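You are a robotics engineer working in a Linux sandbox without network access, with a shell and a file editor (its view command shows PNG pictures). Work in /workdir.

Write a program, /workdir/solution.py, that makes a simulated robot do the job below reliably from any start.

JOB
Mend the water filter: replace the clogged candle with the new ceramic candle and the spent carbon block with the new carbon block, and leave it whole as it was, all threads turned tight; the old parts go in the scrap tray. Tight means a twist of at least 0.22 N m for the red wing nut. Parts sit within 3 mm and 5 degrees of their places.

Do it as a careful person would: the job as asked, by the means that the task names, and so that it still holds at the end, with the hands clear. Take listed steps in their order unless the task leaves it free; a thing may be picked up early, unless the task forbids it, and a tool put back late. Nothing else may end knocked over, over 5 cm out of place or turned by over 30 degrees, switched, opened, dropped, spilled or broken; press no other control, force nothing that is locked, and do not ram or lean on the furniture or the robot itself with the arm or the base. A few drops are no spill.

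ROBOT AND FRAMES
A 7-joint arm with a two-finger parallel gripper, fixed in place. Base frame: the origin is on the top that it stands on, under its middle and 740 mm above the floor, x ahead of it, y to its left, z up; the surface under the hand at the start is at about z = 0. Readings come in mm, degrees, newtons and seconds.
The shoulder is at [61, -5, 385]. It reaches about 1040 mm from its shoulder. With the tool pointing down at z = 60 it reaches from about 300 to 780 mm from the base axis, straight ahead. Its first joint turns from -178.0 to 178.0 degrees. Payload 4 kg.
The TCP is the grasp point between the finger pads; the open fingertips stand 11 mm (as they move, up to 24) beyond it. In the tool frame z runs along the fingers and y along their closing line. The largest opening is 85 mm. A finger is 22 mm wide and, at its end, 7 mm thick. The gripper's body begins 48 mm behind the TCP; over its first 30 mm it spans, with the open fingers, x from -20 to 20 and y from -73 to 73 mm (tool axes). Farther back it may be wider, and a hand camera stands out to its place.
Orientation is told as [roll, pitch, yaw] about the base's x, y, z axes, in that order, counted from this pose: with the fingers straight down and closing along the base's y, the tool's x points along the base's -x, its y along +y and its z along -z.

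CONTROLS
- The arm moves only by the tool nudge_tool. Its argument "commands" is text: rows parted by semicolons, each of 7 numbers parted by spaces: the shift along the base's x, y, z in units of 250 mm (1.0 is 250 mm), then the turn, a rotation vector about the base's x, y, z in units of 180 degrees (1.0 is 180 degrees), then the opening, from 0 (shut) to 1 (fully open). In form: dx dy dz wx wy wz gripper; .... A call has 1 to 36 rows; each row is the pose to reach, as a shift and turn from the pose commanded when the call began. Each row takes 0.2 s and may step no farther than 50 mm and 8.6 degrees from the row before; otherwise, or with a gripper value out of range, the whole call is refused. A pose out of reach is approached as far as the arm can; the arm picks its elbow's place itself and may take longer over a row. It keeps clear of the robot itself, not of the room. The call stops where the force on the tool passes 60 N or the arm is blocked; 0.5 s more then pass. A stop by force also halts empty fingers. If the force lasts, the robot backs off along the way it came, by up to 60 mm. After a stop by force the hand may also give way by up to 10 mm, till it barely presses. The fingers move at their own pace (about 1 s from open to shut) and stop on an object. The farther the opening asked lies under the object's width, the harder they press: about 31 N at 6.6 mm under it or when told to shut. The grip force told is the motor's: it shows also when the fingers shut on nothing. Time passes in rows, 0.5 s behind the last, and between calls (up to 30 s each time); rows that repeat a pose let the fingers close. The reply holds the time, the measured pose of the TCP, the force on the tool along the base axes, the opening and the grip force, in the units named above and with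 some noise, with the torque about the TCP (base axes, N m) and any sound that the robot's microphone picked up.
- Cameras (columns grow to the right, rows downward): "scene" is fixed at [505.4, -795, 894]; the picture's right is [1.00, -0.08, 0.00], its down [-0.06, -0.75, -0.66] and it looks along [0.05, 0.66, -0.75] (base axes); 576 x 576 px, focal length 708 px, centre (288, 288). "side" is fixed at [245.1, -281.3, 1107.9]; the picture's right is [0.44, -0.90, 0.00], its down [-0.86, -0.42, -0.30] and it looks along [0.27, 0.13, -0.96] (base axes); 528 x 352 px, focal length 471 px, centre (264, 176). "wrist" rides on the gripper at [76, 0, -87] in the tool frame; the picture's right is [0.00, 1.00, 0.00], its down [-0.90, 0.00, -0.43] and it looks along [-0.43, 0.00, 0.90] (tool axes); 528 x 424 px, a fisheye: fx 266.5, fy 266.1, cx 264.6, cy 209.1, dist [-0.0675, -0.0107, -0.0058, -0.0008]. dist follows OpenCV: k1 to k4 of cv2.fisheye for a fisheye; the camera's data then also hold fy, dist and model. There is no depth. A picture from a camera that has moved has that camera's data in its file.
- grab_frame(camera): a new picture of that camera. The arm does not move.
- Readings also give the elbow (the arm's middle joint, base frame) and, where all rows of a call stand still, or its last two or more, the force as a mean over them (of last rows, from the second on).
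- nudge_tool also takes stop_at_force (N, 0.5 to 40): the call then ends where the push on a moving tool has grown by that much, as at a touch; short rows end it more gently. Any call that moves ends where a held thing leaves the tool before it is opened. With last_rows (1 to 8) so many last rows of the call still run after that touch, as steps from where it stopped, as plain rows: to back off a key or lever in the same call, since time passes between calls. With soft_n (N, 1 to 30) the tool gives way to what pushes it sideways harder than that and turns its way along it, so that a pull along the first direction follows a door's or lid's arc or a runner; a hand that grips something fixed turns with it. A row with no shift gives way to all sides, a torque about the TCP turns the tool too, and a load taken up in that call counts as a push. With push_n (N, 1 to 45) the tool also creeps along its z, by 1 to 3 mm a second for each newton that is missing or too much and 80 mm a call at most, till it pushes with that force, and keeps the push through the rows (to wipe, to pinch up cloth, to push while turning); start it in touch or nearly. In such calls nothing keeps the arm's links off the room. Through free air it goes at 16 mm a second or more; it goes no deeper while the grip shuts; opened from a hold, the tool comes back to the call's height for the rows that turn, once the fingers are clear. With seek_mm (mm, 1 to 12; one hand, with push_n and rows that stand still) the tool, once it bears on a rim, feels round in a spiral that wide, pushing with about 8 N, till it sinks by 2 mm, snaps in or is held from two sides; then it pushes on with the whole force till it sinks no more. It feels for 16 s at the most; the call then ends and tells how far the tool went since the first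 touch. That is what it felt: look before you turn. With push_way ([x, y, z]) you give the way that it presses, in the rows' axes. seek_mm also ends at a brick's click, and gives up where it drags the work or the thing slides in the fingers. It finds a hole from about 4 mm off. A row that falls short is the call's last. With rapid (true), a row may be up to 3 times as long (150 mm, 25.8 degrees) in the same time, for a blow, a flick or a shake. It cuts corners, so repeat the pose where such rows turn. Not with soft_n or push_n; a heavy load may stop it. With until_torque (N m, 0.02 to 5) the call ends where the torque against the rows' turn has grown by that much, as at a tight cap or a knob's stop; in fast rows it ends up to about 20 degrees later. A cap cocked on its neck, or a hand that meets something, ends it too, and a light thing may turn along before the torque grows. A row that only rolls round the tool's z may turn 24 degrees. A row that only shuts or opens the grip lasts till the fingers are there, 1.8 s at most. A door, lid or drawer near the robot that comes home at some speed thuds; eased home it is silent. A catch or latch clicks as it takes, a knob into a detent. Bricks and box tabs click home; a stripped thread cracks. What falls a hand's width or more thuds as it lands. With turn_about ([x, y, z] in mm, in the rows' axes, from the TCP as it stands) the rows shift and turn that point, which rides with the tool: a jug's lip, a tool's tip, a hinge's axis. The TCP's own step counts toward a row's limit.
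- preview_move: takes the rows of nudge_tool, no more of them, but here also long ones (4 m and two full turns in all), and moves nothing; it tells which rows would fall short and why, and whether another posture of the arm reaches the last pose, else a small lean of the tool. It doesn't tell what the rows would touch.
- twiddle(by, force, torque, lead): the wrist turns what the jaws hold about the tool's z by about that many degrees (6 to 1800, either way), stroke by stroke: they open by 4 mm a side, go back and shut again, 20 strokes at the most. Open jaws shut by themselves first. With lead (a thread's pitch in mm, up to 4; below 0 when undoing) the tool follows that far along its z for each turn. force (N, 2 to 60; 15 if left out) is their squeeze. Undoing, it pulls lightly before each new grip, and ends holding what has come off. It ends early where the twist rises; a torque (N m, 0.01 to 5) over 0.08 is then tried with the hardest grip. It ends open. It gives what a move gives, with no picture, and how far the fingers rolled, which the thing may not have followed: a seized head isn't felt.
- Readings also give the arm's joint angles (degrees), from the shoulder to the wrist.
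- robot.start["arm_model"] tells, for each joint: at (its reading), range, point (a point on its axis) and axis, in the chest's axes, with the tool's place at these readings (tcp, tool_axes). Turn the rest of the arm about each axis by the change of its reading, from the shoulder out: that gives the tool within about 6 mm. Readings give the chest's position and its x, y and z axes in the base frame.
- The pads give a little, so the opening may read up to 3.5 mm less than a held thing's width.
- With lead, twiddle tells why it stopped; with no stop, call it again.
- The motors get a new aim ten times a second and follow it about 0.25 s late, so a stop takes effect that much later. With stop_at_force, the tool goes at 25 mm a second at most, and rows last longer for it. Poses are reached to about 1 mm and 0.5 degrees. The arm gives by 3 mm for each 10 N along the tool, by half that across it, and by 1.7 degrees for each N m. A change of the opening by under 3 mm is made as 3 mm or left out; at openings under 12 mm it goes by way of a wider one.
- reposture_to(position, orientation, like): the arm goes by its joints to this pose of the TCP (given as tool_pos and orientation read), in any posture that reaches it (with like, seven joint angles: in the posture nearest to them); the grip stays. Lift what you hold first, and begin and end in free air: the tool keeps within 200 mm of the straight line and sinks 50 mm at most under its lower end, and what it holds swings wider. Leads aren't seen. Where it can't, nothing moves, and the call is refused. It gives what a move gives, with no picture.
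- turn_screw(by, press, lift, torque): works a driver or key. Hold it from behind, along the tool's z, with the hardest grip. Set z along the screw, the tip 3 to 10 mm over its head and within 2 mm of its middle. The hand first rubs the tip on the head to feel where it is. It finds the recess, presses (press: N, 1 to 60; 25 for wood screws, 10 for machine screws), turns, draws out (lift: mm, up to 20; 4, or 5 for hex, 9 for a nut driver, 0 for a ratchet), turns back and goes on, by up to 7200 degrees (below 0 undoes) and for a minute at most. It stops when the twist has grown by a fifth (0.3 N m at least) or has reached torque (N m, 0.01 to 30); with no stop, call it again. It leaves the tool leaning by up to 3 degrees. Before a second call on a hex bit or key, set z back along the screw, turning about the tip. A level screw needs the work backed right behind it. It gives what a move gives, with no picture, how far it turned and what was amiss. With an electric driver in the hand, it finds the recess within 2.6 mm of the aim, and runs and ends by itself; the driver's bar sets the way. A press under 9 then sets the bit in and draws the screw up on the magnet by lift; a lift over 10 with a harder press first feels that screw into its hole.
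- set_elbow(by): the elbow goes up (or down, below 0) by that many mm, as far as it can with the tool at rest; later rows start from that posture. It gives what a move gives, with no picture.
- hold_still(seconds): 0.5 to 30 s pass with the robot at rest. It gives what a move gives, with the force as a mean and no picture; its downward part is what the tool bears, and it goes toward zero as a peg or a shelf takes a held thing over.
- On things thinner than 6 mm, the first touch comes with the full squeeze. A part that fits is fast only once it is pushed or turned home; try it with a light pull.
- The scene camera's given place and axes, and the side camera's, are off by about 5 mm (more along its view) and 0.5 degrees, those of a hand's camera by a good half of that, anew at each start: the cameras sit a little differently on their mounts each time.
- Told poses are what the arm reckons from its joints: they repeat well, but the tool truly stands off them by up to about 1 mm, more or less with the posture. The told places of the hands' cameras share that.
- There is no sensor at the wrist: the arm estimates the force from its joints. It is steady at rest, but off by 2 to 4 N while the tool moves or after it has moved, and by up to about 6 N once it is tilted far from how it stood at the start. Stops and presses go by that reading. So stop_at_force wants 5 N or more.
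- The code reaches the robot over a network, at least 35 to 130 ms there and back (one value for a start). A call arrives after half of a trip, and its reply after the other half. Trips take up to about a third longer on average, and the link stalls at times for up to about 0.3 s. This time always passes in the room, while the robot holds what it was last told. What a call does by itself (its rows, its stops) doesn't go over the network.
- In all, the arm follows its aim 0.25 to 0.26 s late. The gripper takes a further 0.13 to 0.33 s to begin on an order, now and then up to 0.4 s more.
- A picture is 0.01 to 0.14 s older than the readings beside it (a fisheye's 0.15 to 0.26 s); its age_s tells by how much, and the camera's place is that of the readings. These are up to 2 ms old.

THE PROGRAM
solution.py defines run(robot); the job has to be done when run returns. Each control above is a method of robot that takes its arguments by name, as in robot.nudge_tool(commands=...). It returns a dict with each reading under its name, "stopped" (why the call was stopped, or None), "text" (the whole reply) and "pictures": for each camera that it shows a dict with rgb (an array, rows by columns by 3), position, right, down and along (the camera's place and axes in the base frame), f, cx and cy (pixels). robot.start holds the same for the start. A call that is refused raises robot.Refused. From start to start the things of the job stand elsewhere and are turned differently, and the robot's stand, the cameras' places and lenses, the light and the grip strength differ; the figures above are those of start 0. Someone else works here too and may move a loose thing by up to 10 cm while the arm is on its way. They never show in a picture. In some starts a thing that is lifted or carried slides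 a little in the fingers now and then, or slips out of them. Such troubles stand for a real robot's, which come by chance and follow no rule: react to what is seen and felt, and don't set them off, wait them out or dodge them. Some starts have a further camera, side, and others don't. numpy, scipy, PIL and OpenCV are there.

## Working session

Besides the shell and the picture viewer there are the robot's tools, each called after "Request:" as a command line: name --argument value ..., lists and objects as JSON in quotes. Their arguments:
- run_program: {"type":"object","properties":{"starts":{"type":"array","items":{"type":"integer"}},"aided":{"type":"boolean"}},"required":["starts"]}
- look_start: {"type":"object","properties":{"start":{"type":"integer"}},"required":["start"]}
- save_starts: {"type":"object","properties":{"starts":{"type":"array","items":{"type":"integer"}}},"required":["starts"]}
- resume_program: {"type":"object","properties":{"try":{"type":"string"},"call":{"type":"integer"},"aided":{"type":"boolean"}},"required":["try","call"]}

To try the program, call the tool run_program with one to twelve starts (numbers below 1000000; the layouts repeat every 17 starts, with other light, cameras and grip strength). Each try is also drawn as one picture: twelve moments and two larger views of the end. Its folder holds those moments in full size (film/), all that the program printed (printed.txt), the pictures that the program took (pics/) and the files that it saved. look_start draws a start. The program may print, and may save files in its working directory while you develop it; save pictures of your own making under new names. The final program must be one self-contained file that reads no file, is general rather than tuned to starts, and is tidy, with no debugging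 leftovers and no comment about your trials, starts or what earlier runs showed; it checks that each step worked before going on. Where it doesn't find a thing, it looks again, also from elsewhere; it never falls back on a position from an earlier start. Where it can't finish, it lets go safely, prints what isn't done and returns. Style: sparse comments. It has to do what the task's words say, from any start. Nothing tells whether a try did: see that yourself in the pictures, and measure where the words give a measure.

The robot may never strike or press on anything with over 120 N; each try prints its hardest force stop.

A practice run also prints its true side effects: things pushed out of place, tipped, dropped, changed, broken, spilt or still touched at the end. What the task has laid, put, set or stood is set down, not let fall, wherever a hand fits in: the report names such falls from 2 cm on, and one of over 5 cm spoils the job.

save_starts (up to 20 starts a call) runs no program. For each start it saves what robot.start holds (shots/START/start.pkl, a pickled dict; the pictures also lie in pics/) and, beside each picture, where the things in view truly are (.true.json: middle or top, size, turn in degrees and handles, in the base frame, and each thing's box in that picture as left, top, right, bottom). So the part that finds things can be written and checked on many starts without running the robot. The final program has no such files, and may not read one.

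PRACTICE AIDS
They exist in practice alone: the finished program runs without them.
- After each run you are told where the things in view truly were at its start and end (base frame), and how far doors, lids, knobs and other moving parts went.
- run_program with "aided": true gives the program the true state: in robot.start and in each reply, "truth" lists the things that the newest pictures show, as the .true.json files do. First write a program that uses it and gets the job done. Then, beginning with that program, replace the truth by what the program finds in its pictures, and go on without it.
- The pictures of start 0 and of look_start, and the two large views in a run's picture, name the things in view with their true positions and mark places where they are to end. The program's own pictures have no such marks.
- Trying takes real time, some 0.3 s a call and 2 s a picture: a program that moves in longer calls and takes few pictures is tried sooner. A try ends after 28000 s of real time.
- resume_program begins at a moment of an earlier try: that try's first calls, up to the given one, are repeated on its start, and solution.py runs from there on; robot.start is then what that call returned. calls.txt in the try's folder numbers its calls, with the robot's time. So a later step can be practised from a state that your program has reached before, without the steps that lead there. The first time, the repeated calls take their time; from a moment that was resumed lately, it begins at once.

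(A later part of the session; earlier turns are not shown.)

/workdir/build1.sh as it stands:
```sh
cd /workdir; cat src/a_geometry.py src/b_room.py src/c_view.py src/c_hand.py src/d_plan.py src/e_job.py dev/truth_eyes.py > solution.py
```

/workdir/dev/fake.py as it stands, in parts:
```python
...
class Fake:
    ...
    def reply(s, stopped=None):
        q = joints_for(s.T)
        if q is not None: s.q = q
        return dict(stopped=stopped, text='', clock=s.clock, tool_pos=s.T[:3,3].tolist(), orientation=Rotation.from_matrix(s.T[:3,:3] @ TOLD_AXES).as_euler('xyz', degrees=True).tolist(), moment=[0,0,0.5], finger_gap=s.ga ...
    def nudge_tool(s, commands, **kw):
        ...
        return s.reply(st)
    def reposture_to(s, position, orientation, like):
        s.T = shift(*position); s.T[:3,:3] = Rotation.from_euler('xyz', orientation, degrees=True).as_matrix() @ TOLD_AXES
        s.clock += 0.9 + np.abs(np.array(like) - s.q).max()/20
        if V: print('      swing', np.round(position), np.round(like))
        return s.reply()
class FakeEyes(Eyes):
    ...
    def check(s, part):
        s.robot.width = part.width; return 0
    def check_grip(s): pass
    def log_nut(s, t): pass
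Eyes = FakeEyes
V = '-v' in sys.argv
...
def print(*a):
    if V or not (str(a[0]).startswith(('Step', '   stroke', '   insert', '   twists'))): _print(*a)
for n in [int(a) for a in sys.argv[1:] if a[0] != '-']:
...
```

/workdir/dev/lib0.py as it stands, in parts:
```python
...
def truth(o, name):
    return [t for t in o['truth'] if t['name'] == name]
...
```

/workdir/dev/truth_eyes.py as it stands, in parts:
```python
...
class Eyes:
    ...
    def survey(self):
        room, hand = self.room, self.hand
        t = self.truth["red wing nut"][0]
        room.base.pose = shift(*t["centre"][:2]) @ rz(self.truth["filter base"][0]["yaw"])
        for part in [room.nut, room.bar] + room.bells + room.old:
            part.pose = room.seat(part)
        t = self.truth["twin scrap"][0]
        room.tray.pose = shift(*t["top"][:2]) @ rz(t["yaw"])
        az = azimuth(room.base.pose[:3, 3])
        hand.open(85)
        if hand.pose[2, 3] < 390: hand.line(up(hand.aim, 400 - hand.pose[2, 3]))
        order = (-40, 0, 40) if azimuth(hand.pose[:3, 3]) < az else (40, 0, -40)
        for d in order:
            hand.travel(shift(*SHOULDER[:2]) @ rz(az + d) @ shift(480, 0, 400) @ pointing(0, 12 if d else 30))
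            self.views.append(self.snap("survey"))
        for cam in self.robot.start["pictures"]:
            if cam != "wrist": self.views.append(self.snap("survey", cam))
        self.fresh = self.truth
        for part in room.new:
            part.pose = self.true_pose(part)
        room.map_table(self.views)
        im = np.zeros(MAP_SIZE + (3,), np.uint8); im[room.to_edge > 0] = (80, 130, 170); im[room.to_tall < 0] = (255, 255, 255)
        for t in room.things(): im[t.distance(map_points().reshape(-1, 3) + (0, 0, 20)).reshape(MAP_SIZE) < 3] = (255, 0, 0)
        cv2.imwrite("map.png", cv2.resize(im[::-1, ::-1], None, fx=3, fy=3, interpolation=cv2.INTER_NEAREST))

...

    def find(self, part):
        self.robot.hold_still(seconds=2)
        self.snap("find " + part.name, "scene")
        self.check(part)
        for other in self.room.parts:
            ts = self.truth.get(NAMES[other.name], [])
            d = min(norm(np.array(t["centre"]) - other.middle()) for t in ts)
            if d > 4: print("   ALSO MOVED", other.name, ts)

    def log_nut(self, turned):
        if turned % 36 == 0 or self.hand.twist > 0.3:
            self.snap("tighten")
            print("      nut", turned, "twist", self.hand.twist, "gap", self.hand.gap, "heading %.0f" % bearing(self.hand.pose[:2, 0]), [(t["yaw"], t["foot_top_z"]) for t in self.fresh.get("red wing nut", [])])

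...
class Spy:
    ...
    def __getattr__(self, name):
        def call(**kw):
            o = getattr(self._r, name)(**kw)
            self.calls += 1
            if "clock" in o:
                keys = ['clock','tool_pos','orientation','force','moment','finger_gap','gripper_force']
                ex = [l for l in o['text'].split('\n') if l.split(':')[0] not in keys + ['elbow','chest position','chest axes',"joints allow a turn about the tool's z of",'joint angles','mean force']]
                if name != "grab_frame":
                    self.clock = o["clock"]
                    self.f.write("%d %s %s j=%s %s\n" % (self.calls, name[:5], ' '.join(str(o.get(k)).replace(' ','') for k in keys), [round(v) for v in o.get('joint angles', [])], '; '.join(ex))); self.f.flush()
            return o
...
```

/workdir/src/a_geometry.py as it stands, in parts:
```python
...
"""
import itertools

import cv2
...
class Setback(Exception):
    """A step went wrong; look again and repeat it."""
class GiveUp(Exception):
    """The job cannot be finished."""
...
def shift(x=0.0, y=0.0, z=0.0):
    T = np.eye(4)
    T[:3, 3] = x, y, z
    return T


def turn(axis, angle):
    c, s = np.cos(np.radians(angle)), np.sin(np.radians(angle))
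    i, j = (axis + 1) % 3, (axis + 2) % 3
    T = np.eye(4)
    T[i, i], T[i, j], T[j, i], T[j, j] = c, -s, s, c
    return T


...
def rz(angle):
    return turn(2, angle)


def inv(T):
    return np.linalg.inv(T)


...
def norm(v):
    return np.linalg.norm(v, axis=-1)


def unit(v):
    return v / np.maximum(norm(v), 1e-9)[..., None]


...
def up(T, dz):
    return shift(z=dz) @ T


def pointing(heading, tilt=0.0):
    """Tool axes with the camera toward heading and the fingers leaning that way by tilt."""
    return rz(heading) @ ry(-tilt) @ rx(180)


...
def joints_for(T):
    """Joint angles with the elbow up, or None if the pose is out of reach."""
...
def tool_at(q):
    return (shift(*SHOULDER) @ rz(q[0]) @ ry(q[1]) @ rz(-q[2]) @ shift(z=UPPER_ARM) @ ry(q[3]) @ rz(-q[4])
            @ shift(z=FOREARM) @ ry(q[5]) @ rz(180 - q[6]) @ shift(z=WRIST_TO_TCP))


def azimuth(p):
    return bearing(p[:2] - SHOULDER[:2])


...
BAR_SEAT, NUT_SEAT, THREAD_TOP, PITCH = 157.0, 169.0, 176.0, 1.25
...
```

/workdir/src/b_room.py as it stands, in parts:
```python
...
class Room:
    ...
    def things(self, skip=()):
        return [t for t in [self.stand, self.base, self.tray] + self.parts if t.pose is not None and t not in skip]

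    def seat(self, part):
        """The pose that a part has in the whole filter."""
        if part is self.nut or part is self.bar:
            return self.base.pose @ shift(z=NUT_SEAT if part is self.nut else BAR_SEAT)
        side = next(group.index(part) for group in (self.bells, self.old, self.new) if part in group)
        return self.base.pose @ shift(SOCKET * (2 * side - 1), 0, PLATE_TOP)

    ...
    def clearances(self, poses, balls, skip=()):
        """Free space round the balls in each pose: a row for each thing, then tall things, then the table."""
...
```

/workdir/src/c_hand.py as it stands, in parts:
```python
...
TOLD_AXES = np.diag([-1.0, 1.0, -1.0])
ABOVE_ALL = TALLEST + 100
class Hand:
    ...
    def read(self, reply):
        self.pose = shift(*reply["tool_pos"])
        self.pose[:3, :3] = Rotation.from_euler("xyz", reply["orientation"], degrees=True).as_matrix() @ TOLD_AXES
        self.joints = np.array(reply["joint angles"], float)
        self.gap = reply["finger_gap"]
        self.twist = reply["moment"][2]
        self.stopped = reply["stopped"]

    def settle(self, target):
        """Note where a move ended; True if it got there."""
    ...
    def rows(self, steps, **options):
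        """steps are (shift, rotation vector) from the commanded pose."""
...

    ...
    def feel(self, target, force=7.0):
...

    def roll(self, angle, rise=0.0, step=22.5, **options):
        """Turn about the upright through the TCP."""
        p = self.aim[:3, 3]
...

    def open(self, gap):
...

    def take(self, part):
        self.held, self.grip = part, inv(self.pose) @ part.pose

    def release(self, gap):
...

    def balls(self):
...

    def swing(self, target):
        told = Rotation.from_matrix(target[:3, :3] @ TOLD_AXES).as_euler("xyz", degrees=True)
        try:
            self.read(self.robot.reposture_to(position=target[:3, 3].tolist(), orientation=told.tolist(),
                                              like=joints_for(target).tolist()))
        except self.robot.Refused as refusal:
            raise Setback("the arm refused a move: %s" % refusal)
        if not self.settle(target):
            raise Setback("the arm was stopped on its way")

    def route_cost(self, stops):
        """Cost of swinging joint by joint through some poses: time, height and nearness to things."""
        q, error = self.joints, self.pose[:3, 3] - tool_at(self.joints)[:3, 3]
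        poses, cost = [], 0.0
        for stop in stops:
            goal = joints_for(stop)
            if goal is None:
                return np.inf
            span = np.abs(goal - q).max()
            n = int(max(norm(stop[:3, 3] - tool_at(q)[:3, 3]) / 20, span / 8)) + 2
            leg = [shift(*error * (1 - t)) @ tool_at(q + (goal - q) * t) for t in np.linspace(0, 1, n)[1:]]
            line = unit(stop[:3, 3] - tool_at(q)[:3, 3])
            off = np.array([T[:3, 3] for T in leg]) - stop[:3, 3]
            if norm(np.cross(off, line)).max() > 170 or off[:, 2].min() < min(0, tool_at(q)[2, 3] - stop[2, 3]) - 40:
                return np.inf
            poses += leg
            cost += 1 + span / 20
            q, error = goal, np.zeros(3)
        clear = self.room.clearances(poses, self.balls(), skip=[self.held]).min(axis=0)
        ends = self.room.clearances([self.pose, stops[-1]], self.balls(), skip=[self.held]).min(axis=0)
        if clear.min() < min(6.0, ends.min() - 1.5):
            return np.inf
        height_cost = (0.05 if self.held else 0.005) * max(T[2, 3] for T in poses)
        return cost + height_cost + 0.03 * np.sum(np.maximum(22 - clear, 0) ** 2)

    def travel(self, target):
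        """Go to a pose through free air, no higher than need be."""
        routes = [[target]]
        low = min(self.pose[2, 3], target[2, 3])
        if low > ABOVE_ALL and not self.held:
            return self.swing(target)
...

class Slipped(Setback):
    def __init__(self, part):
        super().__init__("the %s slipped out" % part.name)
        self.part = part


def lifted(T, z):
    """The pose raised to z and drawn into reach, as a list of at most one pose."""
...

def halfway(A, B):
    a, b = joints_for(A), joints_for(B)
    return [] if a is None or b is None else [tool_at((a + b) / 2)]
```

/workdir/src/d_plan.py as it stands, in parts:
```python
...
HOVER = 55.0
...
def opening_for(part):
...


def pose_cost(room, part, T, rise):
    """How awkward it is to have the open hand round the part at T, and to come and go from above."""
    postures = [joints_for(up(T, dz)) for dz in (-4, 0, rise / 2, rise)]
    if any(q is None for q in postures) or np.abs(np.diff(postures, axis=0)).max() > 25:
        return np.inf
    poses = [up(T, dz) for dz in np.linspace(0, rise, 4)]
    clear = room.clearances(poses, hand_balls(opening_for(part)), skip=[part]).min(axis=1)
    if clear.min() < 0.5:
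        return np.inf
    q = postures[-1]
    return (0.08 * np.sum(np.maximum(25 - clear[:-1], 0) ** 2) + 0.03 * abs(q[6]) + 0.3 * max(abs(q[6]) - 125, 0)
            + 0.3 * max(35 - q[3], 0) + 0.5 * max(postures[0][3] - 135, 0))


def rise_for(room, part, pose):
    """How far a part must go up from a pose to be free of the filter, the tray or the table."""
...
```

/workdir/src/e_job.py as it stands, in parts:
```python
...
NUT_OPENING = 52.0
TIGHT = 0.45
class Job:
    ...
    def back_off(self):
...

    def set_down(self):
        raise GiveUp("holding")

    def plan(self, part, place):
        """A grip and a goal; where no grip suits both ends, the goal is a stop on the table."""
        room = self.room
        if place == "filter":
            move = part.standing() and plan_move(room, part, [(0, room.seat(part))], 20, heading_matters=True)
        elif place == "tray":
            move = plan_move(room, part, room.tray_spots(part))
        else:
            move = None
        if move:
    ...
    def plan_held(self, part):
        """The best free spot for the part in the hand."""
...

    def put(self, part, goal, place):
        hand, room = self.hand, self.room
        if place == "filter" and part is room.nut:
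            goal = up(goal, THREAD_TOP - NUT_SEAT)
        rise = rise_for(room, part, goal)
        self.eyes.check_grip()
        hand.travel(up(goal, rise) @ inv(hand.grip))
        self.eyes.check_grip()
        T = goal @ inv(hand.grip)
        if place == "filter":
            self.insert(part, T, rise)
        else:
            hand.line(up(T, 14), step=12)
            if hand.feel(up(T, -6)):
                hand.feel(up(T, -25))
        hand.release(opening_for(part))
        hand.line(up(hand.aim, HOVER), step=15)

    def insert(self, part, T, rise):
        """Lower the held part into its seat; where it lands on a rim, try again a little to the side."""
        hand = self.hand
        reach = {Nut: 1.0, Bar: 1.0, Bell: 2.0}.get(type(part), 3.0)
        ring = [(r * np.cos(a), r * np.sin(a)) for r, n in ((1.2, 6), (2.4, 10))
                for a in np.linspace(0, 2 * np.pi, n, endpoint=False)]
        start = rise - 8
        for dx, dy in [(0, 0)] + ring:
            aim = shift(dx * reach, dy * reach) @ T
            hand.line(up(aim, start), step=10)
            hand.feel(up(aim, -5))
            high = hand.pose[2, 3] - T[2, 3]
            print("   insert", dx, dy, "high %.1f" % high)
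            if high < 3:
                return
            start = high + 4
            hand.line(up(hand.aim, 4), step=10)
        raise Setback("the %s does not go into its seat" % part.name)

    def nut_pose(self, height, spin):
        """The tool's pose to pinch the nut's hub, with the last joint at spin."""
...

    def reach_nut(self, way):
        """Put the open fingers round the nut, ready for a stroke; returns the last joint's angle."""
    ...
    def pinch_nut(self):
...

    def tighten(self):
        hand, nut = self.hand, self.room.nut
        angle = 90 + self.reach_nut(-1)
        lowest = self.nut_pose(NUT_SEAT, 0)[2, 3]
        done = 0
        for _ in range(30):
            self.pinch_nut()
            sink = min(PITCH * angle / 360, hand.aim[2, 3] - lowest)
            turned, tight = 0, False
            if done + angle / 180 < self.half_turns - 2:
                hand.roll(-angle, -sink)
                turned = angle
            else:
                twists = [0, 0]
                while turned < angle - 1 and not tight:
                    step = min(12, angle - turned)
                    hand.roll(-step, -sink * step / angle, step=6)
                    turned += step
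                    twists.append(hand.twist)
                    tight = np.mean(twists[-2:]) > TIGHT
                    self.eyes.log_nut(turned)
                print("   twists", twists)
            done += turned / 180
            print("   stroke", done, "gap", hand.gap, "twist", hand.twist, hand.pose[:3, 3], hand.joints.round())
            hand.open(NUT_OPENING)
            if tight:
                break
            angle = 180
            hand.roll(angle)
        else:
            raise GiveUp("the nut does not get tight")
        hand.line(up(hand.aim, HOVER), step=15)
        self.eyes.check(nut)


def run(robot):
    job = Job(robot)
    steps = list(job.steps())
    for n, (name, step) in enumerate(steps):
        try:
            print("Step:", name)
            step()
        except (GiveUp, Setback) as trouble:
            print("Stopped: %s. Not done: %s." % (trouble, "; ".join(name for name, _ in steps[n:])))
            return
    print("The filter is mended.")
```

```bash
cd /workdir; python3 - <<'EOF'
import re
p='src/c_hand.py'; s=open(p).read()
old=s[s.index("    def swing(self, target):"):s.index("class Slipped")]
new='''    def swing(self, target):
        """Go to a pose by the joints; where the arm refuses that, follow the same way in rows."""
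        goal = joints_for(target)
        told = Rotation.from_matrix(target[:3, :3] @ TOLD_AXES).as_euler("xyz", degrees=True)
        try:
            self.read(self.robot.reposture_to(position=target[:3, 3].tolist(), orientation=told.tolist(), like=goal.tolist()))
            arrived = self.settle(target)
        except self.robot.Refused:
            arrived = all(self.line(T) for T in joint_way(self.joints, goal, self.pose, 3)[0] + [target])
        if not arrived:
            raise Setback("the arm was stopped on its way")

    def route_cost(self, stops):
        """Cost of swinging joint by joint through some poses: time, height and nearness to things."""
        q, here, poses, cost = self.joints, self.pose, [], 0.0
        for stop in stops:
            goal = joints_for(stop)
            if goal is None:
                return np.inf
            leg, span = joint_way(q, goal, here)
            off = np.array([T[:3, 3] for T in leg]) - stop[:3, 3]
            line = here[:3, 3] - stop[:3, 3]
            if norm(np.cross(off, unit(line))).max() > 170 or off[:, 2].min() < min(0, line[2]) - 40:
                return np.inf
            poses += leg
            cost += 1 + span / 20 + 0.3 * wrist_cost(goal)
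            q, here = goal, stop
        clear = self.room.clearances(poses, self.balls(), skip=[self.held]).min(axis=0)
        ends = self.room.clearances([self.pose, stops[-1]], self.balls(), skip=[self.held]).min(axis=0)
        if clear.min() < min(6.0, ends.min() - 1.5):
            return np.inf
        height_cost = (0.05 if self.held else 0.005) * max(T[2, 3] for T in poses)
        return cost + height_cost + 0.03 * np.sum(np.maximum(22 - clear, 0) ** 2)

    def travel(self, target):
        """Go to a pose through free air, no higher than need be."""
        routes = [[target]]
        low = min(self.pose[2, 3], target[2, 3])
        if low > ABOVE_ALL and not self.held:
            return self.swing(target)
        for z in np.arange(low + 30, 560, 35):
            first, last = lifted(self.aim, z), lifted(target, z)
            routes += [first + [target], last + [target], first + last + [target]]
            for half in halfway(first[0] if first else self.aim, last[0] if last else target):
                routes += [first + [half] + last + [target], first + [half, target], [half] + last + [target]]
        costs = [self.route_cost(route) for route in routes]
        if min(costs) == np.inf:
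            raise Setback("no free way for the arm")
        for stop in routes[int(np.argmin(costs))]:
            self.swing(stop)


'''
s=s.replace(old,new)
old=s[s.index("def halfway(A, B):"):]
new='''def halfway(A, B):
    """Poses between two others: by the joints, and with the tool pointing down at their height."""
    a, b = joints_for(A), joints_for(B)
    if a is None or b is None:
        return []
    middle = tool_at((a + b) / 2)
    upright = shift(*middle[:2, 3], max(A[2, 3], B[2, 3])) @ pointing(azimuth(middle[:3, 3]) + (a[6] + b[6]) / 2)
    return [middle, upright]


def joint_way(q, goal, here, coarseness=1):
    """The tool's poses while the joints turn evenly to goal, and the largest turn."""
    error = here[:3, 3] - tool_at(q)[:3, 3]
    span = np.abs(goal - q).max()
    n = int(max(norm(tool_at(goal)[:3, 3] - here[:3, 3]) / 20, span / 8) / coarseness) + 2
    return [shift(*error * (1 - t)) @ tool_at(q + (goal - q) * t) for t in np.linspace(0, 1, n)[1:]], span


def wrist_cost(q):
    """A wrist that is twisted sideways or stretched out makes for wide swings."""
    return 0.4 * max(abs(q[4]) - 25, 0) + 0.5 * max(25 - q[5], 0)
'''
s=s.replace(old,new)
s=s.replace('''    def take(self, part):''','''    def mean_twist(self, count=5):
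        twists = []
        for _ in range(count):
            self.read(self.robot.hold_still(seconds=0.5))
            twists.append(self.twist)
        return np.mean(twists)

    def take(self, part):''')
open(p,'w').write(s)
p='src/d_plan.py'; s=open(p).read()
s=s.replace("+ 0.3 * max(35 - q[3], 0) + 0.5 * max(postures[0][3] - 135, 0))","+ 0.3 * max(35 - q[3], 0) + 0.5 * max(postures[0][3] - 135, 0) + wrist_cost(q))")
open(p,'w').write(s)

p='src/e_job.py'; s=open(p).read()
s=s.replace('''    def set_down(self):
        raise GiveUp("holding")
''','''    def set_down(self):
        """Put the held part on the table or, failing that, lower it till it rests and let go."""
        hand, part = self.hand, self.hand.held
        try:
            self.back_off()
            self.put(part, self.plan_held(part), "table")
        except (Setback, GiveUp):
            with contextlib.suppress(Slipped):
                while hand.held and hand.feel(up(hand.aim, -100)):
                    pass
            hand.release(opening_for(part))
''')
old=s[s.index("    def put(self, part, goal, place):"):s.index("    def insert(self")]
new='''    def put(self, part, goal, place):
        hand, room = self.hand, self.room
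        if place == "filter" and part is room.nut:
            goal = up(goal, THREAD_TOP - NUT_SEAT)
        rise = rise_for(room, part, goal)
        holder = {"filter": room.base, "tray": room.tray}.get(place)
        self.eyes.check_grip()
        for _ in range(4):
            hand.travel(up(goal, rise) @ inv(hand.grip))
            self.eyes.check_grip()
            if holder is None:
                break
            on_holder = inv(holder.pose) @ goal
            moved = self.eyes.check_holder(holder)
            goal = holder.pose @ on_holder
            if moved < 8:
                break
        T = goal @ inv(hand.grip)
        if place == "filter":
            self.insert(part, T, rise)
        else:
            hand.line(up(T, 14), step=12)
            if hand.feel(up(T, -6)):
                hand.feel(up(T, -25))
        hand.release(opening_for(part))
        hand.line(up(hand.aim, HOVER), step=15)

'''
s=s.replace(old,new)
old=s[s.index("    def tighten(self):"):s.index("def run(robot):")]
new='''    def tighten(self):
        hand, nut = self.hand, self.room.nut
        angle = 90 + self.reach_nut(-1)
        lowest = self.nut_pose(NUT_SEAT, 0)[2, 3]
        done = 0
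        for _ in range(30):
            self.pinch_nut()
            sink = min(PITCH * angle / 360, hand.aim[2, 3] - lowest)
            done += angle / 180
            if done < self.half_turns - 2.5:
                hand.roll(-angle, -sink)
            elif self.careful_stroke(angle, sink):
                break
            print("   stroke", done, "gap", hand.gap, "twist", hand.twist, hand.pose[:3, 3], hand.joints.round())
            hand.open(NUT_OPENING)
            self.eyes.log_nut(0)
            angle = 180
            hand.roll(angle)
        else:
            raise GiveUp("the nut does not get tight")
        hand.line(up(hand.aim, HOVER), step=15)
        self.eyes.check(nut)

    def careful_stroke(self, angle, sink):
        """Turn in small steps; True, with the fingers open, once the nut has resisted enough."""
        hand = self.hand
        rest, hub = hand.mean_twist(), hand.gap
        count = int(np.ceil(angle / 10))
        for k in range(count):
            hand.roll(-angle / count, -sink / count, step=5)
            print("      twist %.2f gap %.1f" % (hand.twist - rest, hand.gap))
            if hand.twist - rest > TIGHT - 0.15 or hand.gap > hub + 1.5:
                loaded, spread = hand.mean_twist(), hand.gap - hub
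                self.eyes.log_nut(0)
                print("      loaded %.2f" % (loaded - rest))
                if loaded - rest > TIGHT or spread > 1.5:
                    hand.open(NUT_OPENING)
                    rest = hand.mean_twist()
                    print("      against open %.2f" % (loaded - rest))
                    if loaded - rest > TIGHT - 0.08:
                        return True
                    self.pinch_nut()
        return False


'''
s=s.replace(old,new)
open(p,'w').write(s)
p='src/a_geometry.py'; s=open(p).read()
s=s.replace("import itertools\n","import contextlib\nimport itertools\n")
open(p,'w').write(s)

p='dev/truth_eyes.py'; s=open(p).read()
s=s.replace('''    def find(self, part):''','''    def check_holder(self, holder):
        room = self.room
        if holder is room.tray:
            t = self.truth["twin scrap"][0]; T = shift(*t["top"][:2]) @ rz(t["yaw"])
            moved = norm(T[:3, 3] - holder.pose[:3, 3])
        else:
            t = self.truth["filter base"][0]
            if not hasattr(self, "base0"): self.base0 = self.base_start
            moved = norm(np.array(t["centre"]) - self.base0["centre"]); T = holder.pose
            if moved > 1.5: print("   BASE MOVED", t, self.base0)
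            return 0
        if moved > 3:
            print("   HOLDER MOVED", holder.name, moved); holder.pose = T
        return moved

    def find(self, part):''')
s=s.replace('''        for part in [room.nut, room.bar] + room.bells + room.old:
            part.pose = room.seat(part)
''','''        self.base_start = self.truth["filter base"][0]
        for part in [room.nut, room.bar] + room.bells + room.old:
            part.pose = room.seat(part)
''')
s=s.replace('''        if turned % 36 == 0 or self.hand.twist > 0.3:
''','''        if True:
''')
s=s.replace('''            o = getattr(self._r, name)(**kw)
''','''            try:
                o = getattr(self._r, name)(**kw)
            except self.Refused as e:
                print("   REFUSED", name, kw, e); raise
''')
open(p,'w').write(s)
p='dev/fake.py'; s=open(p).read()
s=s.replace("    def reposture_to(","    def hold_still(s, seconds):\n        s.clock += seconds; return s.reply()\n    def reposture_to(")
s=s.replace("moment=[0,0,0.5]","moment=[0,0,0.6 if s.gap < 20 and s.T[2,3] < 195.5 and getattr(s, 'rolled', 0) else 0]")
s=s.replace("        s.T = T\n        s.gap","        s.T = T; s.rolled = r[5] < 0 and r[5] > -0.1\n        s.gap")
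s=s.replace("    def log_nut(s, t): pass","    def log_nut(s, t): pass\n    def check_holder(s, h): return 0")
s=s.replace("        if V: print('      swing'","        if V or abs(like[4]) > 35 or like[5] < 20: print('      swing'")
s=s.replace("'   insert', '   twists'","'   insert', '      twist', '      loaded', '      against'")
open(p,'w').write(s)
EOF
sh build1.sh; (python3 dev/fake.py 7 10 13 1 6 12 15 16 > /tmp/f1.txt 2>&1 &) ; python3 dev/fake.py 0 2 3 4 5 8 9 11 14 > /tmp/f2.txt 2>&1; sleep 15; grep -v "grip at" /tmp/f1.txt /tmp/f2.txt | cut -c1-170 | head -90
```

```text
/tmp/f1.txt:== layout 7
/tmp/f1.txt:      swing [ 416. -484.  139.] [-73.  72.   0.  49. -39.  85. 130.]
/tmp/f1.txt:The filter is mended.
/tmp/f1.txt:   sim 633 s, cpu 18 s
/tmp/f1.txt:== layout 10
/tmp/f1.txt:      swing [343.  53. 145.] [ 11.  28.   0. 135.  -0.  17. -11.]
/tmp/f1.txt:The filter is mended.
/tmp/f1.txt:   sim 694 s, cpu 18 s
/tmp/f1.txt:== layout 13
/tmp/f1.txt:      swing [ 340. -260.   81.] [-43.  43.   0. 119.   0.  17.  -2.]
/tmp/f1.txt:      swing [ 200. -280.  138.] [-63.  31.   0. 131.   0.  18.   3.]
/tmp/f1.txt:      swing [306. 103. 141.] [  23.   28.    0.  139.   -0.   13. -116.]
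/tmp/f1.txt:      swing [ 340. -260.   81.] [-43.  43.   0. 119.   0.  17.  -2.]
/tmp/f1.txt:The filter is mended.
/tmp/f1.txt:   sim 626 s, cpu 17 s
/tmp/f1.txt:== layout 1
/tmp/f1.txt:      swing [460. -20.  81.] [ -3.  44.   0. 116.   0.  20.   3.]
/tmp/f1.txt:      swing [ 290. -121.  169.] [-28.  22.   0. 139.   0.  19.  23.]
/tmp/f1.txt:      swing [ 290. -121.  159.] [ -5.  28.   0. 139.  48.  26.  29.]
/tmp/f1.txt:      swing [460. -20.  81.] [ -3.  44.   0. 116.   0.  20.   3.]
/tmp/f1.txt:The filter is mended.
/tmp/f1.txt:   sim 597 s, cpu 15 s
/tmp/f1.txt:== layout 6
/tmp/f1.txt:      swing [296. 157. 139.] [ 34.  29.   0. 136.   0.  15.  -1.]
/tmp/f1.txt:The filter is mended.
/tmp/f1.txt:   sim 595 s, cpu 15 s
/tmp/f1.txt:== layout 12
/tmp/f1.txt:      swing [ 393. -126.  159.] [ -4.  31.   0. 129.  50.  26.  51.]
/tmp/f1.txt:The filter is mended.
/tmp/f1.txt:   sim 593 s, cpu 15 s
/tmp/f1.txt:== layout 15
/tmp/f1.txt:      swing [ 300. -320.   81.] [-53.  44.   0. 116.   0.  20.  -7.]
/tmp/f1.txt:      swing [ 300. -320.   81.] [-53.  44.   0. 116.  -0.  20.  -7.]
/tmp/f1.txt:The filter is mended.
/tmp/f1.txt:   sim 593 s, cpu 15 s
/tmp/f1.txt:== layout 16
/tmp/f1.txt:      swing [135. 294. 139.] [ 76.  30.   0. 133.   0.  17.   7.]
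/tmp/f1.txt:The filter is mended.
/tmp/f1.txt:   sim 633 s, cpu 17 s
/tmp/f2.txt:== layout 0
/tmp/f2.txt:      swing [ 420. -120.   81.] [-18.  43.   0. 120.  -0.  17. -42.]
/tmp/f2.txt:      swing [572. -51. 159.] [  5.  40.   0. 104.  36.  30.  89.]
/tmp/f2.txt:      swing [ 420. -120.   81.] [-18.  43.   0. 120.   0.  17. -42.]
/tmp/f2.txt:The filter is mended.
/tmp/f2.txt:   sim 610 s, cpu 16 s
/tmp/f2.txt:== layout 2
/tmp/f2.txt:The filter is mended.
/tmp/f2.txt:   sim 599 s, cpu 15 s
/tmp/f2.txt:== layout 3
/tmp/f2.txt:The filter is mended.
/tmp/f2.txt:   sim 600 s, cpu 15 s
/tmp/f2.txt:== layout 4
/tmp/f2.txt:The filter is mended.
/tmp/f2.txt:   sim 597 s, cpu 16 s
/tmp/f2.txt:== layout 5
/tmp/f2.txt:      swing [ 544. -101.  159.] [ -1.  39.   0. 107.  38.  31.  82.]
/tmp/f2.txt:The filter is mended.
/tmp/f2.txt:   sim 609 s, cpu 15 s
/tmp/f2.txt:== layout 8
/tmp/f2.txt:      swing [349. -36. 139.] [ -7.  29.   0. 135.   0.  16.  -2.]
/tmp/f2.txt:The filter is mended.
/tmp/f2.txt:   sim 600 s, cpu 15 s
/tmp/f2.txt:== layout 9
/tmp/f2.txt:The filter is mended.
/tmp/f2.txt:   sim 596 s, cpu 15 s
/tmp/f2.txt:== layout 11
/tmp/f2.txt:The filter is mended.
/tmp/f2.txt:   sim 603 s, cpu 16 s
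/tmp/f2.txt:== layout 14
/tmp/f2.txt:The filter is mended.
/tmp/f2.txt:Traceback (most recent call last):
/tmp/f2.txt:  File "/workdir/dev/fake.py", line 58, in <module>
/tmp/f2.txt:    os.replace('map.png', f'map{n}.png')
/tmp/f2.txt:    ~~~~~~~~~~^^^^^^^^^^^^^^^^^^^^^^^^^^
/tmp/f2.txt:FileNotFoundError: [Errno 2] No such file or directory: 'map.png' -> 'map14.png'
```

Request:
run_program --starts '[7,10,1,2]' --aided true

```text
start 7: the program ran to its end; ended at 756 s after 518 calls; force stops 0; side effects: none; picture: runs/017_start7/film.png
truly, at the start (base frame, mm): filter base middle [289.0, -276.0, 94.0], turned -16.0 degrees; new ceramic candle middle [190.0, -108.0, 20.0], turned -91.0 degrees; filter bell middle [224.0, -264.0, 98.0], turned -16.0 degrees; new carbon block middle [454.0, -105.0, 54.0], turned 19.0 degrees; filter bell middle [333.0, -296.0, 98.0], turned -16.0 degrees; clamp bar middle [279.0, -280.0, 163.0], turned -16.0 degrees; red wing nut middle [279.0, -280.0, 178.0], turned -16.0 degrees; clogged candle middle [224.0, -264.0, 85.0], turned -16.0 degrees; spent carbon block middle [333.0, -296.0, 84.0], turned -16.0 degrees; twin scrap top [615.0, -375.0, 4.0], turned -45.0 degrees
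truly, at the end (base frame, mm): filter base middle [289.0, -276.0, 94.0], turned -16.0 degrees; new ceramic candle middle [224.0, -264.0, 85.0], turned -46.0 degrees; filter bell middle [225.0, -264.0, 98.0], turned -17.0 degrees; new carbon block middle [334.0, -295.0, 84.0], turned -137.0 degrees; filter bell middle [334.0, -296.0, 97.0], turned -16.0 degrees; clamp bar middle [279.0, -280.0, 163.0], turned -16.0 degrees; red wing nut middle [279.0, -280.0, 178.0], turned -93.0 degrees; clogged candle middle [584.0, -343.0, 59.0], turned -1.0 degrees; spent carbon block middle [647.0, -406.0, 58.0], turned 60.0 degrees; twin scrap top [615.0, -375.0, 4.0], turned -45.0 degrees; scrap tray middle [615.0, -375.0, 18.0], turned -45.0 degrees
ist 0.04 gap 16.3
      twist 0.11 gap 16.3
      twist 0.09 gap 16.3
      twist 0.04 gap 16.3
      twist -0.07 gap 16.3
      twist 0.12 gap 16.3
      twist 0.01 gap 16.3
      twist 0.11 gap 16.3
      twist -0.08 gap 16.3
      twist -0.21 gap 16.3
      twist -0.02 gap 16.3
      twist -0.19 gap 16.3
      twist -0.06 gap 16.3
      twist -0.05 gap 16.3
      twist -0.11 gap 16.3
      twist -0.01 gap 16.3
   stroke 10.700947857575073 gap 16.3 twist -0.29 [ 278.6 -280.6  195.6] [ -74.   29.  -30.  120.   24.   37. -114.]
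      nut 0 twist -0.23 gap 52.1 heading -142 [(-151.0, [170.0, 188.0])]
      twist 0.18 gap 16.0
      twist 0.10 gap 16.0
      twist 0.37 gap 16.0
      nut 0 twist -0.07 gap 16.0 heading 8 [(179.0, [170.0, 188.0])]
      loaded 0.36
      twist 0.19 gap 16.0
      twist 0.04 gap 16.0
      twist 0.07 gap 16.0
      twist 0.07 gap 16.0
      twist 0.26 gap 16.0
      twist 0.20 gap 16.0
      twist -0.07 gap 16.0
      twist 0.28 gap 16.0
      twist 0.08 gap 16.0
      twist 0.14 gap 16.0
      twist 0.23 gap 16.0
      twist 0.10 gap 16.0
      twist 0.32 gap 16.0
      nut 0 twist -0.14 gap 16.0 heading -122 [(49.0, [169.0, 187.0])]
      loaded 0.31
      twist 0.04 gap 16.0
      twist 0.16 gap 16.0
   stroke 11.700947857575073 gap 16.0 twist -0.29 [ 278.4 -280.4  195.4] [ -90.   38.  -55.  119.   44.   46. -134.]
      nut 0 twist -0.48 gap 52.1 heading -142 [(29.0, [169.0, 187.0])]
      twist -0.02 gap 16.0
      twist -0.03 gap 16.0
      twist -0.11 gap 16.0
      twist 0.00 gap 16.0
      twist 0.07 gap 16.0
      twist 0.00 gap 16.0
      twist 0.17 gap 16.3
      twist -0.01 gap 16.0
      twist -0.08 gap 15.2
      twist 0.08 gap 15.2
      twist 0.08 gap 15.2
      twist 0.45 gap 15.2
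      nut 0 twist -0.3 gap 15.2 heading -82 [(-56.0, [169.0, 187.0])]
      loaded 0.01
      twist 0.49 gap 15.2
      nut 0 twist -0.27 gap 15.2 heading -92 [(-65.0, [169.0, 187.0])]
      loaded 0.02
      twist 0.47 gap 15.6
      nut 0 twist 0.04 gap 15.2 heading -102 [(-74.0, [169.0, 187.0])]
      loaded 0.45
      twist 0.95 gap 15.6
      nut 0 twist 0.1 gap 15.2 heading -111 [(-84.0, [169.0, 187.0])]
      loaded 0.34
      twist 1.19 gap 16.0
      nut 0 twist 0.09 gap 15.6 heading -121 [(-93.0, [169.0, 187.0])]
      loaded 0.60
      against open 0.61
   check wing nut moved 7.0 [279.0, -280.0, 178.0] -93.0 0 t=754 real 1098
   check wing nut moved 0.0 [279.0, -280.0, 178.0] -93.0 0 t=756 real 1099
The filter is mended.

start 10: the program ran to its end; ended at 838 s after 533 calls; force stops 0; side effects: none; picture: runs/017_start10/film.png
truly, at the start (base frame, mm): filter base middle [684.0, -229.0, 94.0], turned 101.0 degrees; new ceramic candle middle [782.0, -567.0, 55.0], turned -72.0 degrees; filter bell middle [703.0, -292.0, 98.0], turned 101.0 degrees; new carbon block middle [893.0, -419.0, 54.0], turned -97.0 degrees; filter bell middle [681.0, -180.0, 98.0], turned 101.0 degrees; clamp bar middle [692.0, -236.0, 163.0], turned 101.0 degrees; red wing nut middle [692.0, -236.0, 178.0], turned 101.0 degrees; clogged candle middle [703.0, -292.0, 85.0], turned 101.0 degrees; spent carbon block middle [681.0, -180.0, 84.0], turned 101.0 degrees; twin scrap top [375.0, 21.0, 4.0], turned 135.0 degrees
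truly, at the end (base frame, mm): filter base middle [684.0, -229.0, 94.0], turned 101.0 degrees; new ceramic candle middle [703.0, -292.0, 85.0], turned -154.0 degrees; filter bell middle [703.0, -292.0, 98.0], turned 100.0 degrees; new carbon block middle [682.0, -180.0, 84.0], turned 42.0 degrees; filter bell middle [681.0, -180.0, 97.0], turned 101.0 degrees; clamp bar middle [692.0, -236.0, 163.0], turned 101.0 degrees; red wing nut middle [692.0, -236.0, 178.0], turned 38.0 degrees; clogged candle middle [406.0, -11.0, 59.0], turned 104.0 degrees; spent carbon block middle [343.0, 53.0, 58.0], turned 150.0 degrees; twin scrap top [375.0, 21.0, 4.0], turned 135.0 degrees; leaflet middle [502.0, -593.0, 133.0], turned 134.0 degrees
 0.05 gap 52.5 heading -110 [(66.0, [171.0, 189.0])]
   stroke 9.175968059917476 gap 16.4 twist -0.02 [ 692.  -235.2  196.6] [ -7.  65.  45.  44. -41.  82. -74.]
      nut 0 twist 0.09 gap 52.5 heading -110 [(-114.0, [171.0, 189.0])]
   stroke 10.175968059917476 gap 16.4 twist 0.09 [ 691.8 -235.8  196.2] [ -6.  66.  50.  44. -45.  83. -72.]
      nut 0 twist 0.1 gap 52.1 heading -110 [(66.0, [170.0, 188.0])]
      twist 0.08 gap 16.4
      twist 0.06 gap 16.4
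      twist 0.01 gap 16.4
      twist -0.01 gap 16.4
      twist 0.10 gap 16.4
      twist 0.10 gap 16.4
      twist 0.05 gap 16.4
      twist -0.02 gap 16.4
      twist 0.07 gap 16.4
      twist 0.02 gap 16.4
      twist 0.09 gap 16.4
      twist 0.02 gap 16.4
      twist 0.16 gap 16.4
      twist -0.01 gap 16.4
      twist 0.11 gap 16.4
      twist -0.09 gap 16.4
      twist 0.06 gap 16.4
      twist 0.00 gap 16.4
   stroke 11.175968059917476 gap 16.4 twist -0.01 [ 691.9 -235.6  195.5] [-25.  63. -15.  43.  14.  76. -95.]
      nut 0 twist 0.09 gap 52.1 heading -111 [(-115.0, [169.0, 187.0])]
      twist 0.08 gap 16.4
      twist 0.01 gap 16.4
      twist 0.07 gap 16.4
      twist 0.09 gap 16.4
      twist 0.02 gap 16.4
      twist 0.05 gap 16.4
      twist 0.04 gap 16.4
      twist -0.05 gap 16.4
      twist 0.06 gap 16.4
      twist 0.06 gap 16.4
      twist 0.15 gap 16.4
      twist 0.05 gap 16.4
      twist -0.02 gap 16.4
      twist 0.15 gap 16.4
      twist 0.18 gap 16.4
      twist 0.15 gap 16.4
      twist 0.04 gap 16.0
      twist 0.12 gap 15.1
   stroke 12.175968059917476 gap 15.1 twist 0.1 [ 691.6 -236.3  196.6] [ -29.   64.  -28.   42.   25.   78. -100.]
      nut 0 twist -0.1 gap 52.1 heading -111 [(90.0, [169.0, 187.0])]
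      twist 0.25 gap 15.1
      twist 0.33 gap 15.1
      nut 0 twist 0.09 gap 15.1 heading 50 [(75.0, [169.0, 187.0])]
      loaded 0.08
      twist 0.40 gap 15.1
      nut 0 twist 0.04 gap 15.1 heading 40 [(66.0, [169.0, 187.0])]
      loaded 0.17
      twist 0.53 gap 15.5
      nut 0 twist 0.09 gap 15.5 heading 30 [(57.0, [169.0, 187.0])]
      loaded 0.24
      twist 0.64 gap 15.5
      nut 0 twist 0.3 gap 15.5 heading 20 [(48.0, [169.0, 187.0])]
      loaded 0.43
      twist 0.80 gap 16.0
      nut 0 twist 0.47 gap 15.5 heading 10 [(38.0, [169.0, 187.0])]
      loaded 0.53
      against open 0.58
   check wing nut moved 7.0 [692.0, -236.0, 178.0] 38.0 0 t=836 real 1146
   check wing nut moved 0.0 [692.0, -236.0, 178.0] 38.0 0 t=838 real 1147
The filter is mended.

start 1: the program ran to its end; ended at 751 s after 561 calls; force stops 0; side effects: none; picture: runs/017_start1/film.png
truly, at the start (base frame, mm): filter base middle [347.0, -154.0, 94.0], turned -35.0 degrees; new ceramic candle middle [224.0, 13.0, 55.0], turned 37.0 degrees; filter bell middle [290.0, -121.0, 98.0], turned -35.0 degrees; new carbon block middle [238.0, 229.0, 54.0], turned 27.0 degrees; filter bell middle [383.0, -187.0, 98.0], turned -35.0 degrees; clamp bar middle [337.0, -154.0, 163.0], turned -35.0 degrees; red wing nut middle [337.0, -154.0, 178.0], turned -35.0 degrees; clogged candle middle [290.0, -121.0, 85.0], turned -35.0 degrees; spent carbon block middle [383.0, -187.0, 84.0], turned -35.0 degrees; twin scrap top [615.0, -304.0, 4.0], turned -45.0 degrees
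truly, at the end (base frame, mm): filter base middle [347.0, -154.0, 94.0], turned -36.0 degrees; new ceramic candle middle [290.0, -121.0, 85.0], turned 99.0 degrees; filter bell middle [290.0, -121.0, 98.0], turned -36.0 degrees; new carbon block middle [383.0, -187.0, 84.0], turned -80.0 degrees; filter bell middle [384.0, -187.0, 97.0], turned -36.0 degrees; clamp bar middle [336.0, -154.0, 163.0], turned -35.0 degrees; red wing nut middle [337.0, -154.0, 178.0], turned -91.0 degrees; clogged candle middle [583.0, -272.0, 59.0], turned -45.0 degrees; spent carbon block middle [647.0, -337.0, 58.0], turned -136.0 degrees; twin scrap top [615.0, -304.0, 4.0], turned -45.0 degrees; scrap tray middle [615.0, -304.0, 18.0], turned -45.0 degrees
    nut 0 twist -0.06 gap 52.4 heading -119 [(60.0, [171.0, 189.0])]
      twist -0.00 gap 16.4
      twist -0.00 gap 16.4
      twist 0.15 gap 16.4
      twist -0.04 gap 16.4
      twist 0.13 gap 16.4
      twist 0.14 gap 16.4
      twist 0.04 gap 16.4
      twist 0.08 gap 16.4
      twist 0.09 gap 16.4
      twist 0.04 gap 16.4
      twist 0.01 gap 16.4
      twist 0.05 gap 16.4
      twist 0.06 gap 16.4
      twist 0.04 gap 16.4
      twist 0.01 gap 16.4
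      twist 0.10 gap 16.4
      twist -0.02 gap 16.4
      twist -0.07 gap 16.4
   stroke 10.467069175064239 gap 16.4 twist -0.02 [ 337.6 -153.4  195.7] [ -54.   26.  -32.  127.   24.   34. -115.]
      nut 0 twist 0.06 gap 52.4 heading -119 [(-119.0, [170.0, 188.0])]
      twist 0.10 gap 16.4
      twist -0.01 gap 16.4
      twist 0.12 gap 16.4
      twist 0.02 gap 16.4
      twist -0.02 gap 16.4
      twist 0.11 gap 16.4
      twist 0.11 gap 16.4
      twist 0.06 gap 16.4
      twist 0.06 gap 16.4
      twist -0.04 gap 16.4
      twist -0.00 gap 16.4
      twist 0.03 gap 16.4
      twist 0.10 gap 16.4
      twist 0.03 gap 16.4
      twist 0.06 gap 16.4
      twist -0.03 gap 16.4
      twist 0.04 gap 16.4
      twist 0.02 gap 16.4
   stroke 11.467069175064239 gap 16.4 twist 0.07 [ 337.  -153.8  195.7] [ -70.   35.  -57.  126.   45.   42. -137.]
      nut 0 twist 0.17 gap 52.0 heading -119 [(61.0, [169.0, 187.0])]
      twist 0.05 gap 16.4
      twist -0.03 gap 16.4
      twist -0.16 gap 16.4
      twist 0.07 gap 16.4
      twist -0.12 gap 16.4
      twist 0.15 gap 16.4
      twist 0.08 gap 16.4
      twist 0.21 gap 16.4
      twist 0.08 gap 16.4
      twist 0.09 gap 16.4
      twist 0.08 gap 16.0
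      twist -0.15 gap 15.6
      twist 0.19 gap 14.8
      twist 0.33 gap 15.2
      nut 0 twist 0.19 gap 15.2 heading -79 [(-54.0, [169.0, 187.0])]
      loaded 0.22
      twist 0.32 gap 15.2
      nut 0 twist 0.28 gap 15.2 heading -89 [(-63.0, [169.0, 187.0])]
      loaded 0.19
      twist 0.58 gap 15.2
      nut 0 twist 0.41 gap 15.2 heading -99 [(-73.0, [169.0, 187.0])]
      loaded 0.43
      twist 0.69 gap 15.2
      nut 0 twist 0.46 gap 15.2 heading -109 [(-82.0, [169.0, 187.0])]
      loaded 0.35
      twist 0.92 gap 15.6
      nut 0 twist 0.48 gap 15.2 heading -119 [(-91.0, [169.0, 187.0])]
      loaded 0.52
      against open 0.55
   check wing nut moved 7.0 [337.0, -154.0, 178.0] -91.0 0 t=749 real 1131
   check wing nut moved 0.0 [337.0, -154.0, 178.0] -91.0 0 t=751 real 1133
The filter is mended.

start 2: the program ran to its end; ended at 718 s after 510 calls; force stops 0; side effects: none; picture: runs/017_start2/film.png
truly, at the start (base frame, mm): filter base middle [452.0, -273.0, 94.0], turned -27.0 degrees; new ceramic candle middle [294.0, -97.0, 55.0], turned 134.0 degrees; filter bell middle [391.0, -248.0, 98.0], turned -27.0 degrees; new carbon block middle [630.0, -166.0, 54.0], turned 167.0 degrees; filter bell middle [493.0, -301.0, 98.0], turned -27.0 degrees; clamp bar middle [442.0, -274.0, 163.0], turned -27.0 degrees; red wing nut middle [442.0, -274.0, 178.0], turned -27.0 degrees; clogged candle middle [391.0, -248.0, 85.0], turned -27.0 degrees; spent carbon block middle [493.0, -301.0, 84.0], turned -27.0 degrees; twin scrap top [721.0, -410.0, 4.0], turned -45.0 degrees
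truly, at the end (base frame, mm): filter base middle [452.0, -273.0, 94.0], turned -27.0 degrees; new ceramic candle middle [391.0, -248.0, 85.0], turned -12.0 degrees; filter bell middle [391.0, -248.0, 98.0], turned -25.0 degrees; new carbon block middle [493.0, -300.0, 84.0], turned 18.0 degrees; filter bell middle [493.0, -300.0, 97.0], turned -27.0 degrees; clamp bar middle [441.0, -274.0, 163.0], turned -27.0 degrees; red wing nut middle [442.0, -274.0, 178.0], turned -86.0 degrees; clogged candle middle [679.0, -368.0, 59.0], turned -16.0 degrees; spent carbon block middle [753.0, -441.0, 58.0], turned 101.0 degrees; twin scrap top [721.0, -410.0, 4.0], turned -45.0 degrees; scrap tray middle [721.0, -410.0, 18.0], turned -45.0 degrees
2
      twist -0.04 gap 15.2
      twist -0.10 gap 15.2
      twist -0.06 gap 15.2
      twist 0.04 gap 15.2
      twist -0.01 gap 15.2
      twist -0.03 gap 15.2
      twist -0.05 gap 15.2
      twist 0.00 gap 15.2
      twist 0.06 gap 15.2
      twist -0.07 gap 15.2
      twist -0.06 gap 15.2
      twist 0.01 gap 15.2
      twist 0.00 gap 15.2
      twist -0.04 gap 15.2
   stroke 10.548613555080344 gap 15.2 twist -0.03 [ 442.  -275.   196.1] [ -45.   37.  -14.   99.   12.   46. -100.]
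      nut 0 twist -0.09 gap 52.4 heading -126 [(-103.0, [170.0, 188.0])]
      twist -0.06 gap 15.2
      twist 0.01 gap 15.2
      twist -0.05 gap 15.2
      twist 0.09 gap 15.2
      twist 0.05 gap 15.2
      twist 0.14 gap 15.2
      twist 0.16 gap 15.2
      twist 0.14 gap 15.2
      twist 0.08 gap 15.2
      twist 0.08 gap 15.2
      twist 0.08 gap 15.2
      twist 0.03 gap 15.2
      twist 0.04 gap 15.2
      twist 0.17 gap 15.2
      twist 0.08 gap 15.2
      twist -0.10 gap 15.2
      twist 0.05 gap 15.2
      twist 0.18 gap 15.2
   stroke 11.548613555080344 gap 15.2 twist 0.08 [ 441.8 -274.9  196.2] [ -60.   43.  -40.   98.   34.   52. -119.]
      nut 0 twist 0.06 gap 52.4 heading -126 [(77.0, [169.0, 187.0])]
      twist 0.02 gap 15.2
      twist 0.01 gap 15.2
      twist 0.01 gap 15.2
      twist 0.21 gap 15.2
      twist 0.11 gap 15.2
      twist 0.12 gap 15.2
      twist 0.16 gap 15.2
      twist 0.23 gap 15.2
      twist 0.17 gap 15.2
      twist 0.29 gap 15.2
      twist 0.33 gap 15.2
      nut 0 twist 0.11 gap 15.2 heading -56 [(-31.0, [169.0, 187.0])]
      loaded 0.21
      twist 0.48 gap 15.2
      nut 0 twist 0.2 gap 15.2 heading -66 [(-40.0, [169.0, 187.0])]
      loaded 0.31
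      twist 0.51 gap 15.6
      nut 0 twist 0.26 gap 15.6 heading -75 [(-49.0, [169.0, 187.0])]
      loaded 0.35
      twist 0.58 gap 15.6
      nut 0 twist 0.15 gap 15.6 heading -85 [(-58.0, [169.0, 187.0])]
      loaded 0.35
      twist 0.83 gap 15.6
      nut 0 twist 0.46 gap 15.6 heading -95 [(-67.0, [169.0, 187.0])]
      loaded 0.53
      against open 0.35
      twist 0.77 gap 16.1
      nut 0 twist 0.6 gap 15.6 heading -105 [(-77.0, [169.0, 187.0])]
      loaded 0.43
      twist 0.93 gap 16.3
      nut 0 twist 0.51 gap 16.1 heading -115 [(-86.0, [169.0, 187.0])]
      loaded 0.59
      against open 0.64
   check wing nut moved 7.0 [442.0, -274.0, 178.0] -86.0 0 t=716 real 1095
   check wing nut moved 0.0 [442.0, -274.0, 178.0] -86.0 0 t=717 real 1096
The filter is mended.
```

```bash
cd /workdir; for r in runs/017_*; do echo == $r; grep -E "Setback|REFUSED|MOVED|insert|held" $r/printed.txt | awk '{ if ($1=="held") { s=$0; gsub(/.*off \[/,"",s); gsub(/\].*/,"",s); n=split(s,a," "); if (a[1]^2+a[2]^2+a[3]^2 > 3.3) print } else print }' | cut -c1-130; grep "check.*moved" $r/printed.txt | awk '{for(i=1;i<=NF;i++) if ($i=="moved" && $(i+1)>3) print}' | cut -c1-130; done
```

```text
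== runs/017_start1
   insert 0 0 high 0.1
   insert 0 0 high -0.1
   insert 0 0 high -0.2
   insert 0 0 high -0.1
   insert 0 0 high 7.5
   insert 1.2 0.0 high 8.1
   insert 0.6000000000000001 1.0392304845413263 high 8.1
   insert -0.5999999999999998 1.0392304845413265 high 7.7
   insert -1.2 1.4695761589768238e-16 high 7.8
   insert -0.6000000000000005 -1.039230484541326 high 7.6
   insert 0.5999999999999992 -1.0392304845413267 high 7.4
   insert 2.4 0.0 high 7.5
   insert 1.9416407864998737 1.4106846055019355 high 7.5
   insert 0.7416407864998739 2.282535639108368 high 7.3
   insert -0.7416407864998736 2.2825356391083687 high 7.3
   insert -1.9416407864998735 1.4106846055019358 high 7.3
   insert -2.4 2.9391523179536476e-16 high 7.3
   insert -1.9416407864998741 -1.4106846055019353 high 7.3
   insert -0.7416407864998741 -2.282535639108368 high 7.0
   insert 0.7416407864998733 -2.2825356391083687 high 7.2
   insert 1.9416407864998735 -1.410684605501936 high 6.9
Setback: the clamp bar does not go into its seat.
   insert 0 0 high -0.2
   insert 0 0 high 10.0
   insert 1.2 0.0 high 9.8
   insert 0.6000000000000001 1.0392304845413263 high 9.6
   insert -0.5999999999999998 1.0392304845413265 high 0.7
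   check wing nut moved 7.0 [337.0, -154.0, 178.0] -91.0 0 t=749 real 1131
== runs/017_start10
   REFUSED reposture_to {'position': [387.4221988047156, -495.68250232147386, 414.5], 'orientation': [0.0, 0.0, -169.3820447634868
Setback: the arm was stopped on its way.
   insert 0 0 high -0.2
   REFUSED reposture_to {'position': [451.33196010962416, -462.1638282719149, 415.5], 'orientation': [1.2722218725854067e-14, 0.0,
Setback: the arm was stopped on its way.
   insert 0 0 high 0.1
   insert 0 0 high -0.4
   insert 0 0 high 0.1
   insert 0 0 high 0.0
   insert 0 0 high 0.2
   check wing nut moved 7.0 [692.0, -236.0, 178.0] 38.0 0 t=836 real 1146
== runs/017_start2
   held wing nut off [-0.1  0.1  2.6] tilt 0 expected 0 gap 14.7
   insert 0 0 high 0.2
   held spent carbon block off [-2.5  0.7 -0.7] tilt 0 expected 0 gap 40.0
   held new carbon block off [ 1.5 -0.   2.1] tilt 0 expected 0 gap 40.0
   insert 0 0 high 0.4
   insert 0 0 high 0.4
   insert 0 0 high 0.1
   insert 0 0 high 8.2
   insert 1.2 0.0 high 8.3
   insert 0.6000000000000001 1.0392304845413263 high 8.3
   insert -0.5999999999999998 1.0392304845413265 high 8.0
   insert -1.2 1.4695761589768238e-16 high 7.9
   insert -0.6000000000000005 -1.039230484541326 high -0.2
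   held wing nut off [0.5 0.2 2. ] tilt 0 expected 0 gap 16.1
   insert 0 0 high 0.5
   check wing nut moved 7.0 [442.0, -274.0, 178.0] -86.0 0 t=716 real 1095
== runs/017_start7
   insert 0 0 high -0.2
   insert 0 0 high 0.1
   insert 0 0 high -0.2
   insert 0 0 high 0.0
   insert 0 0 high 7.9
   insert 1.2 0.0 high 8.0
   insert 0.6000000000000001 1.0392304845413263 high 7.8
   insert -0.5999999999999998 1.0392304845413265 high 7.8
   insert -1.2 1.4695761589768238e-16 high -0.3
   insert 0 0 high 0.1
   check wing nut moved 7.0 [279.0, -280.0, 178.0] -93.0 0 t=754 real 1098
```

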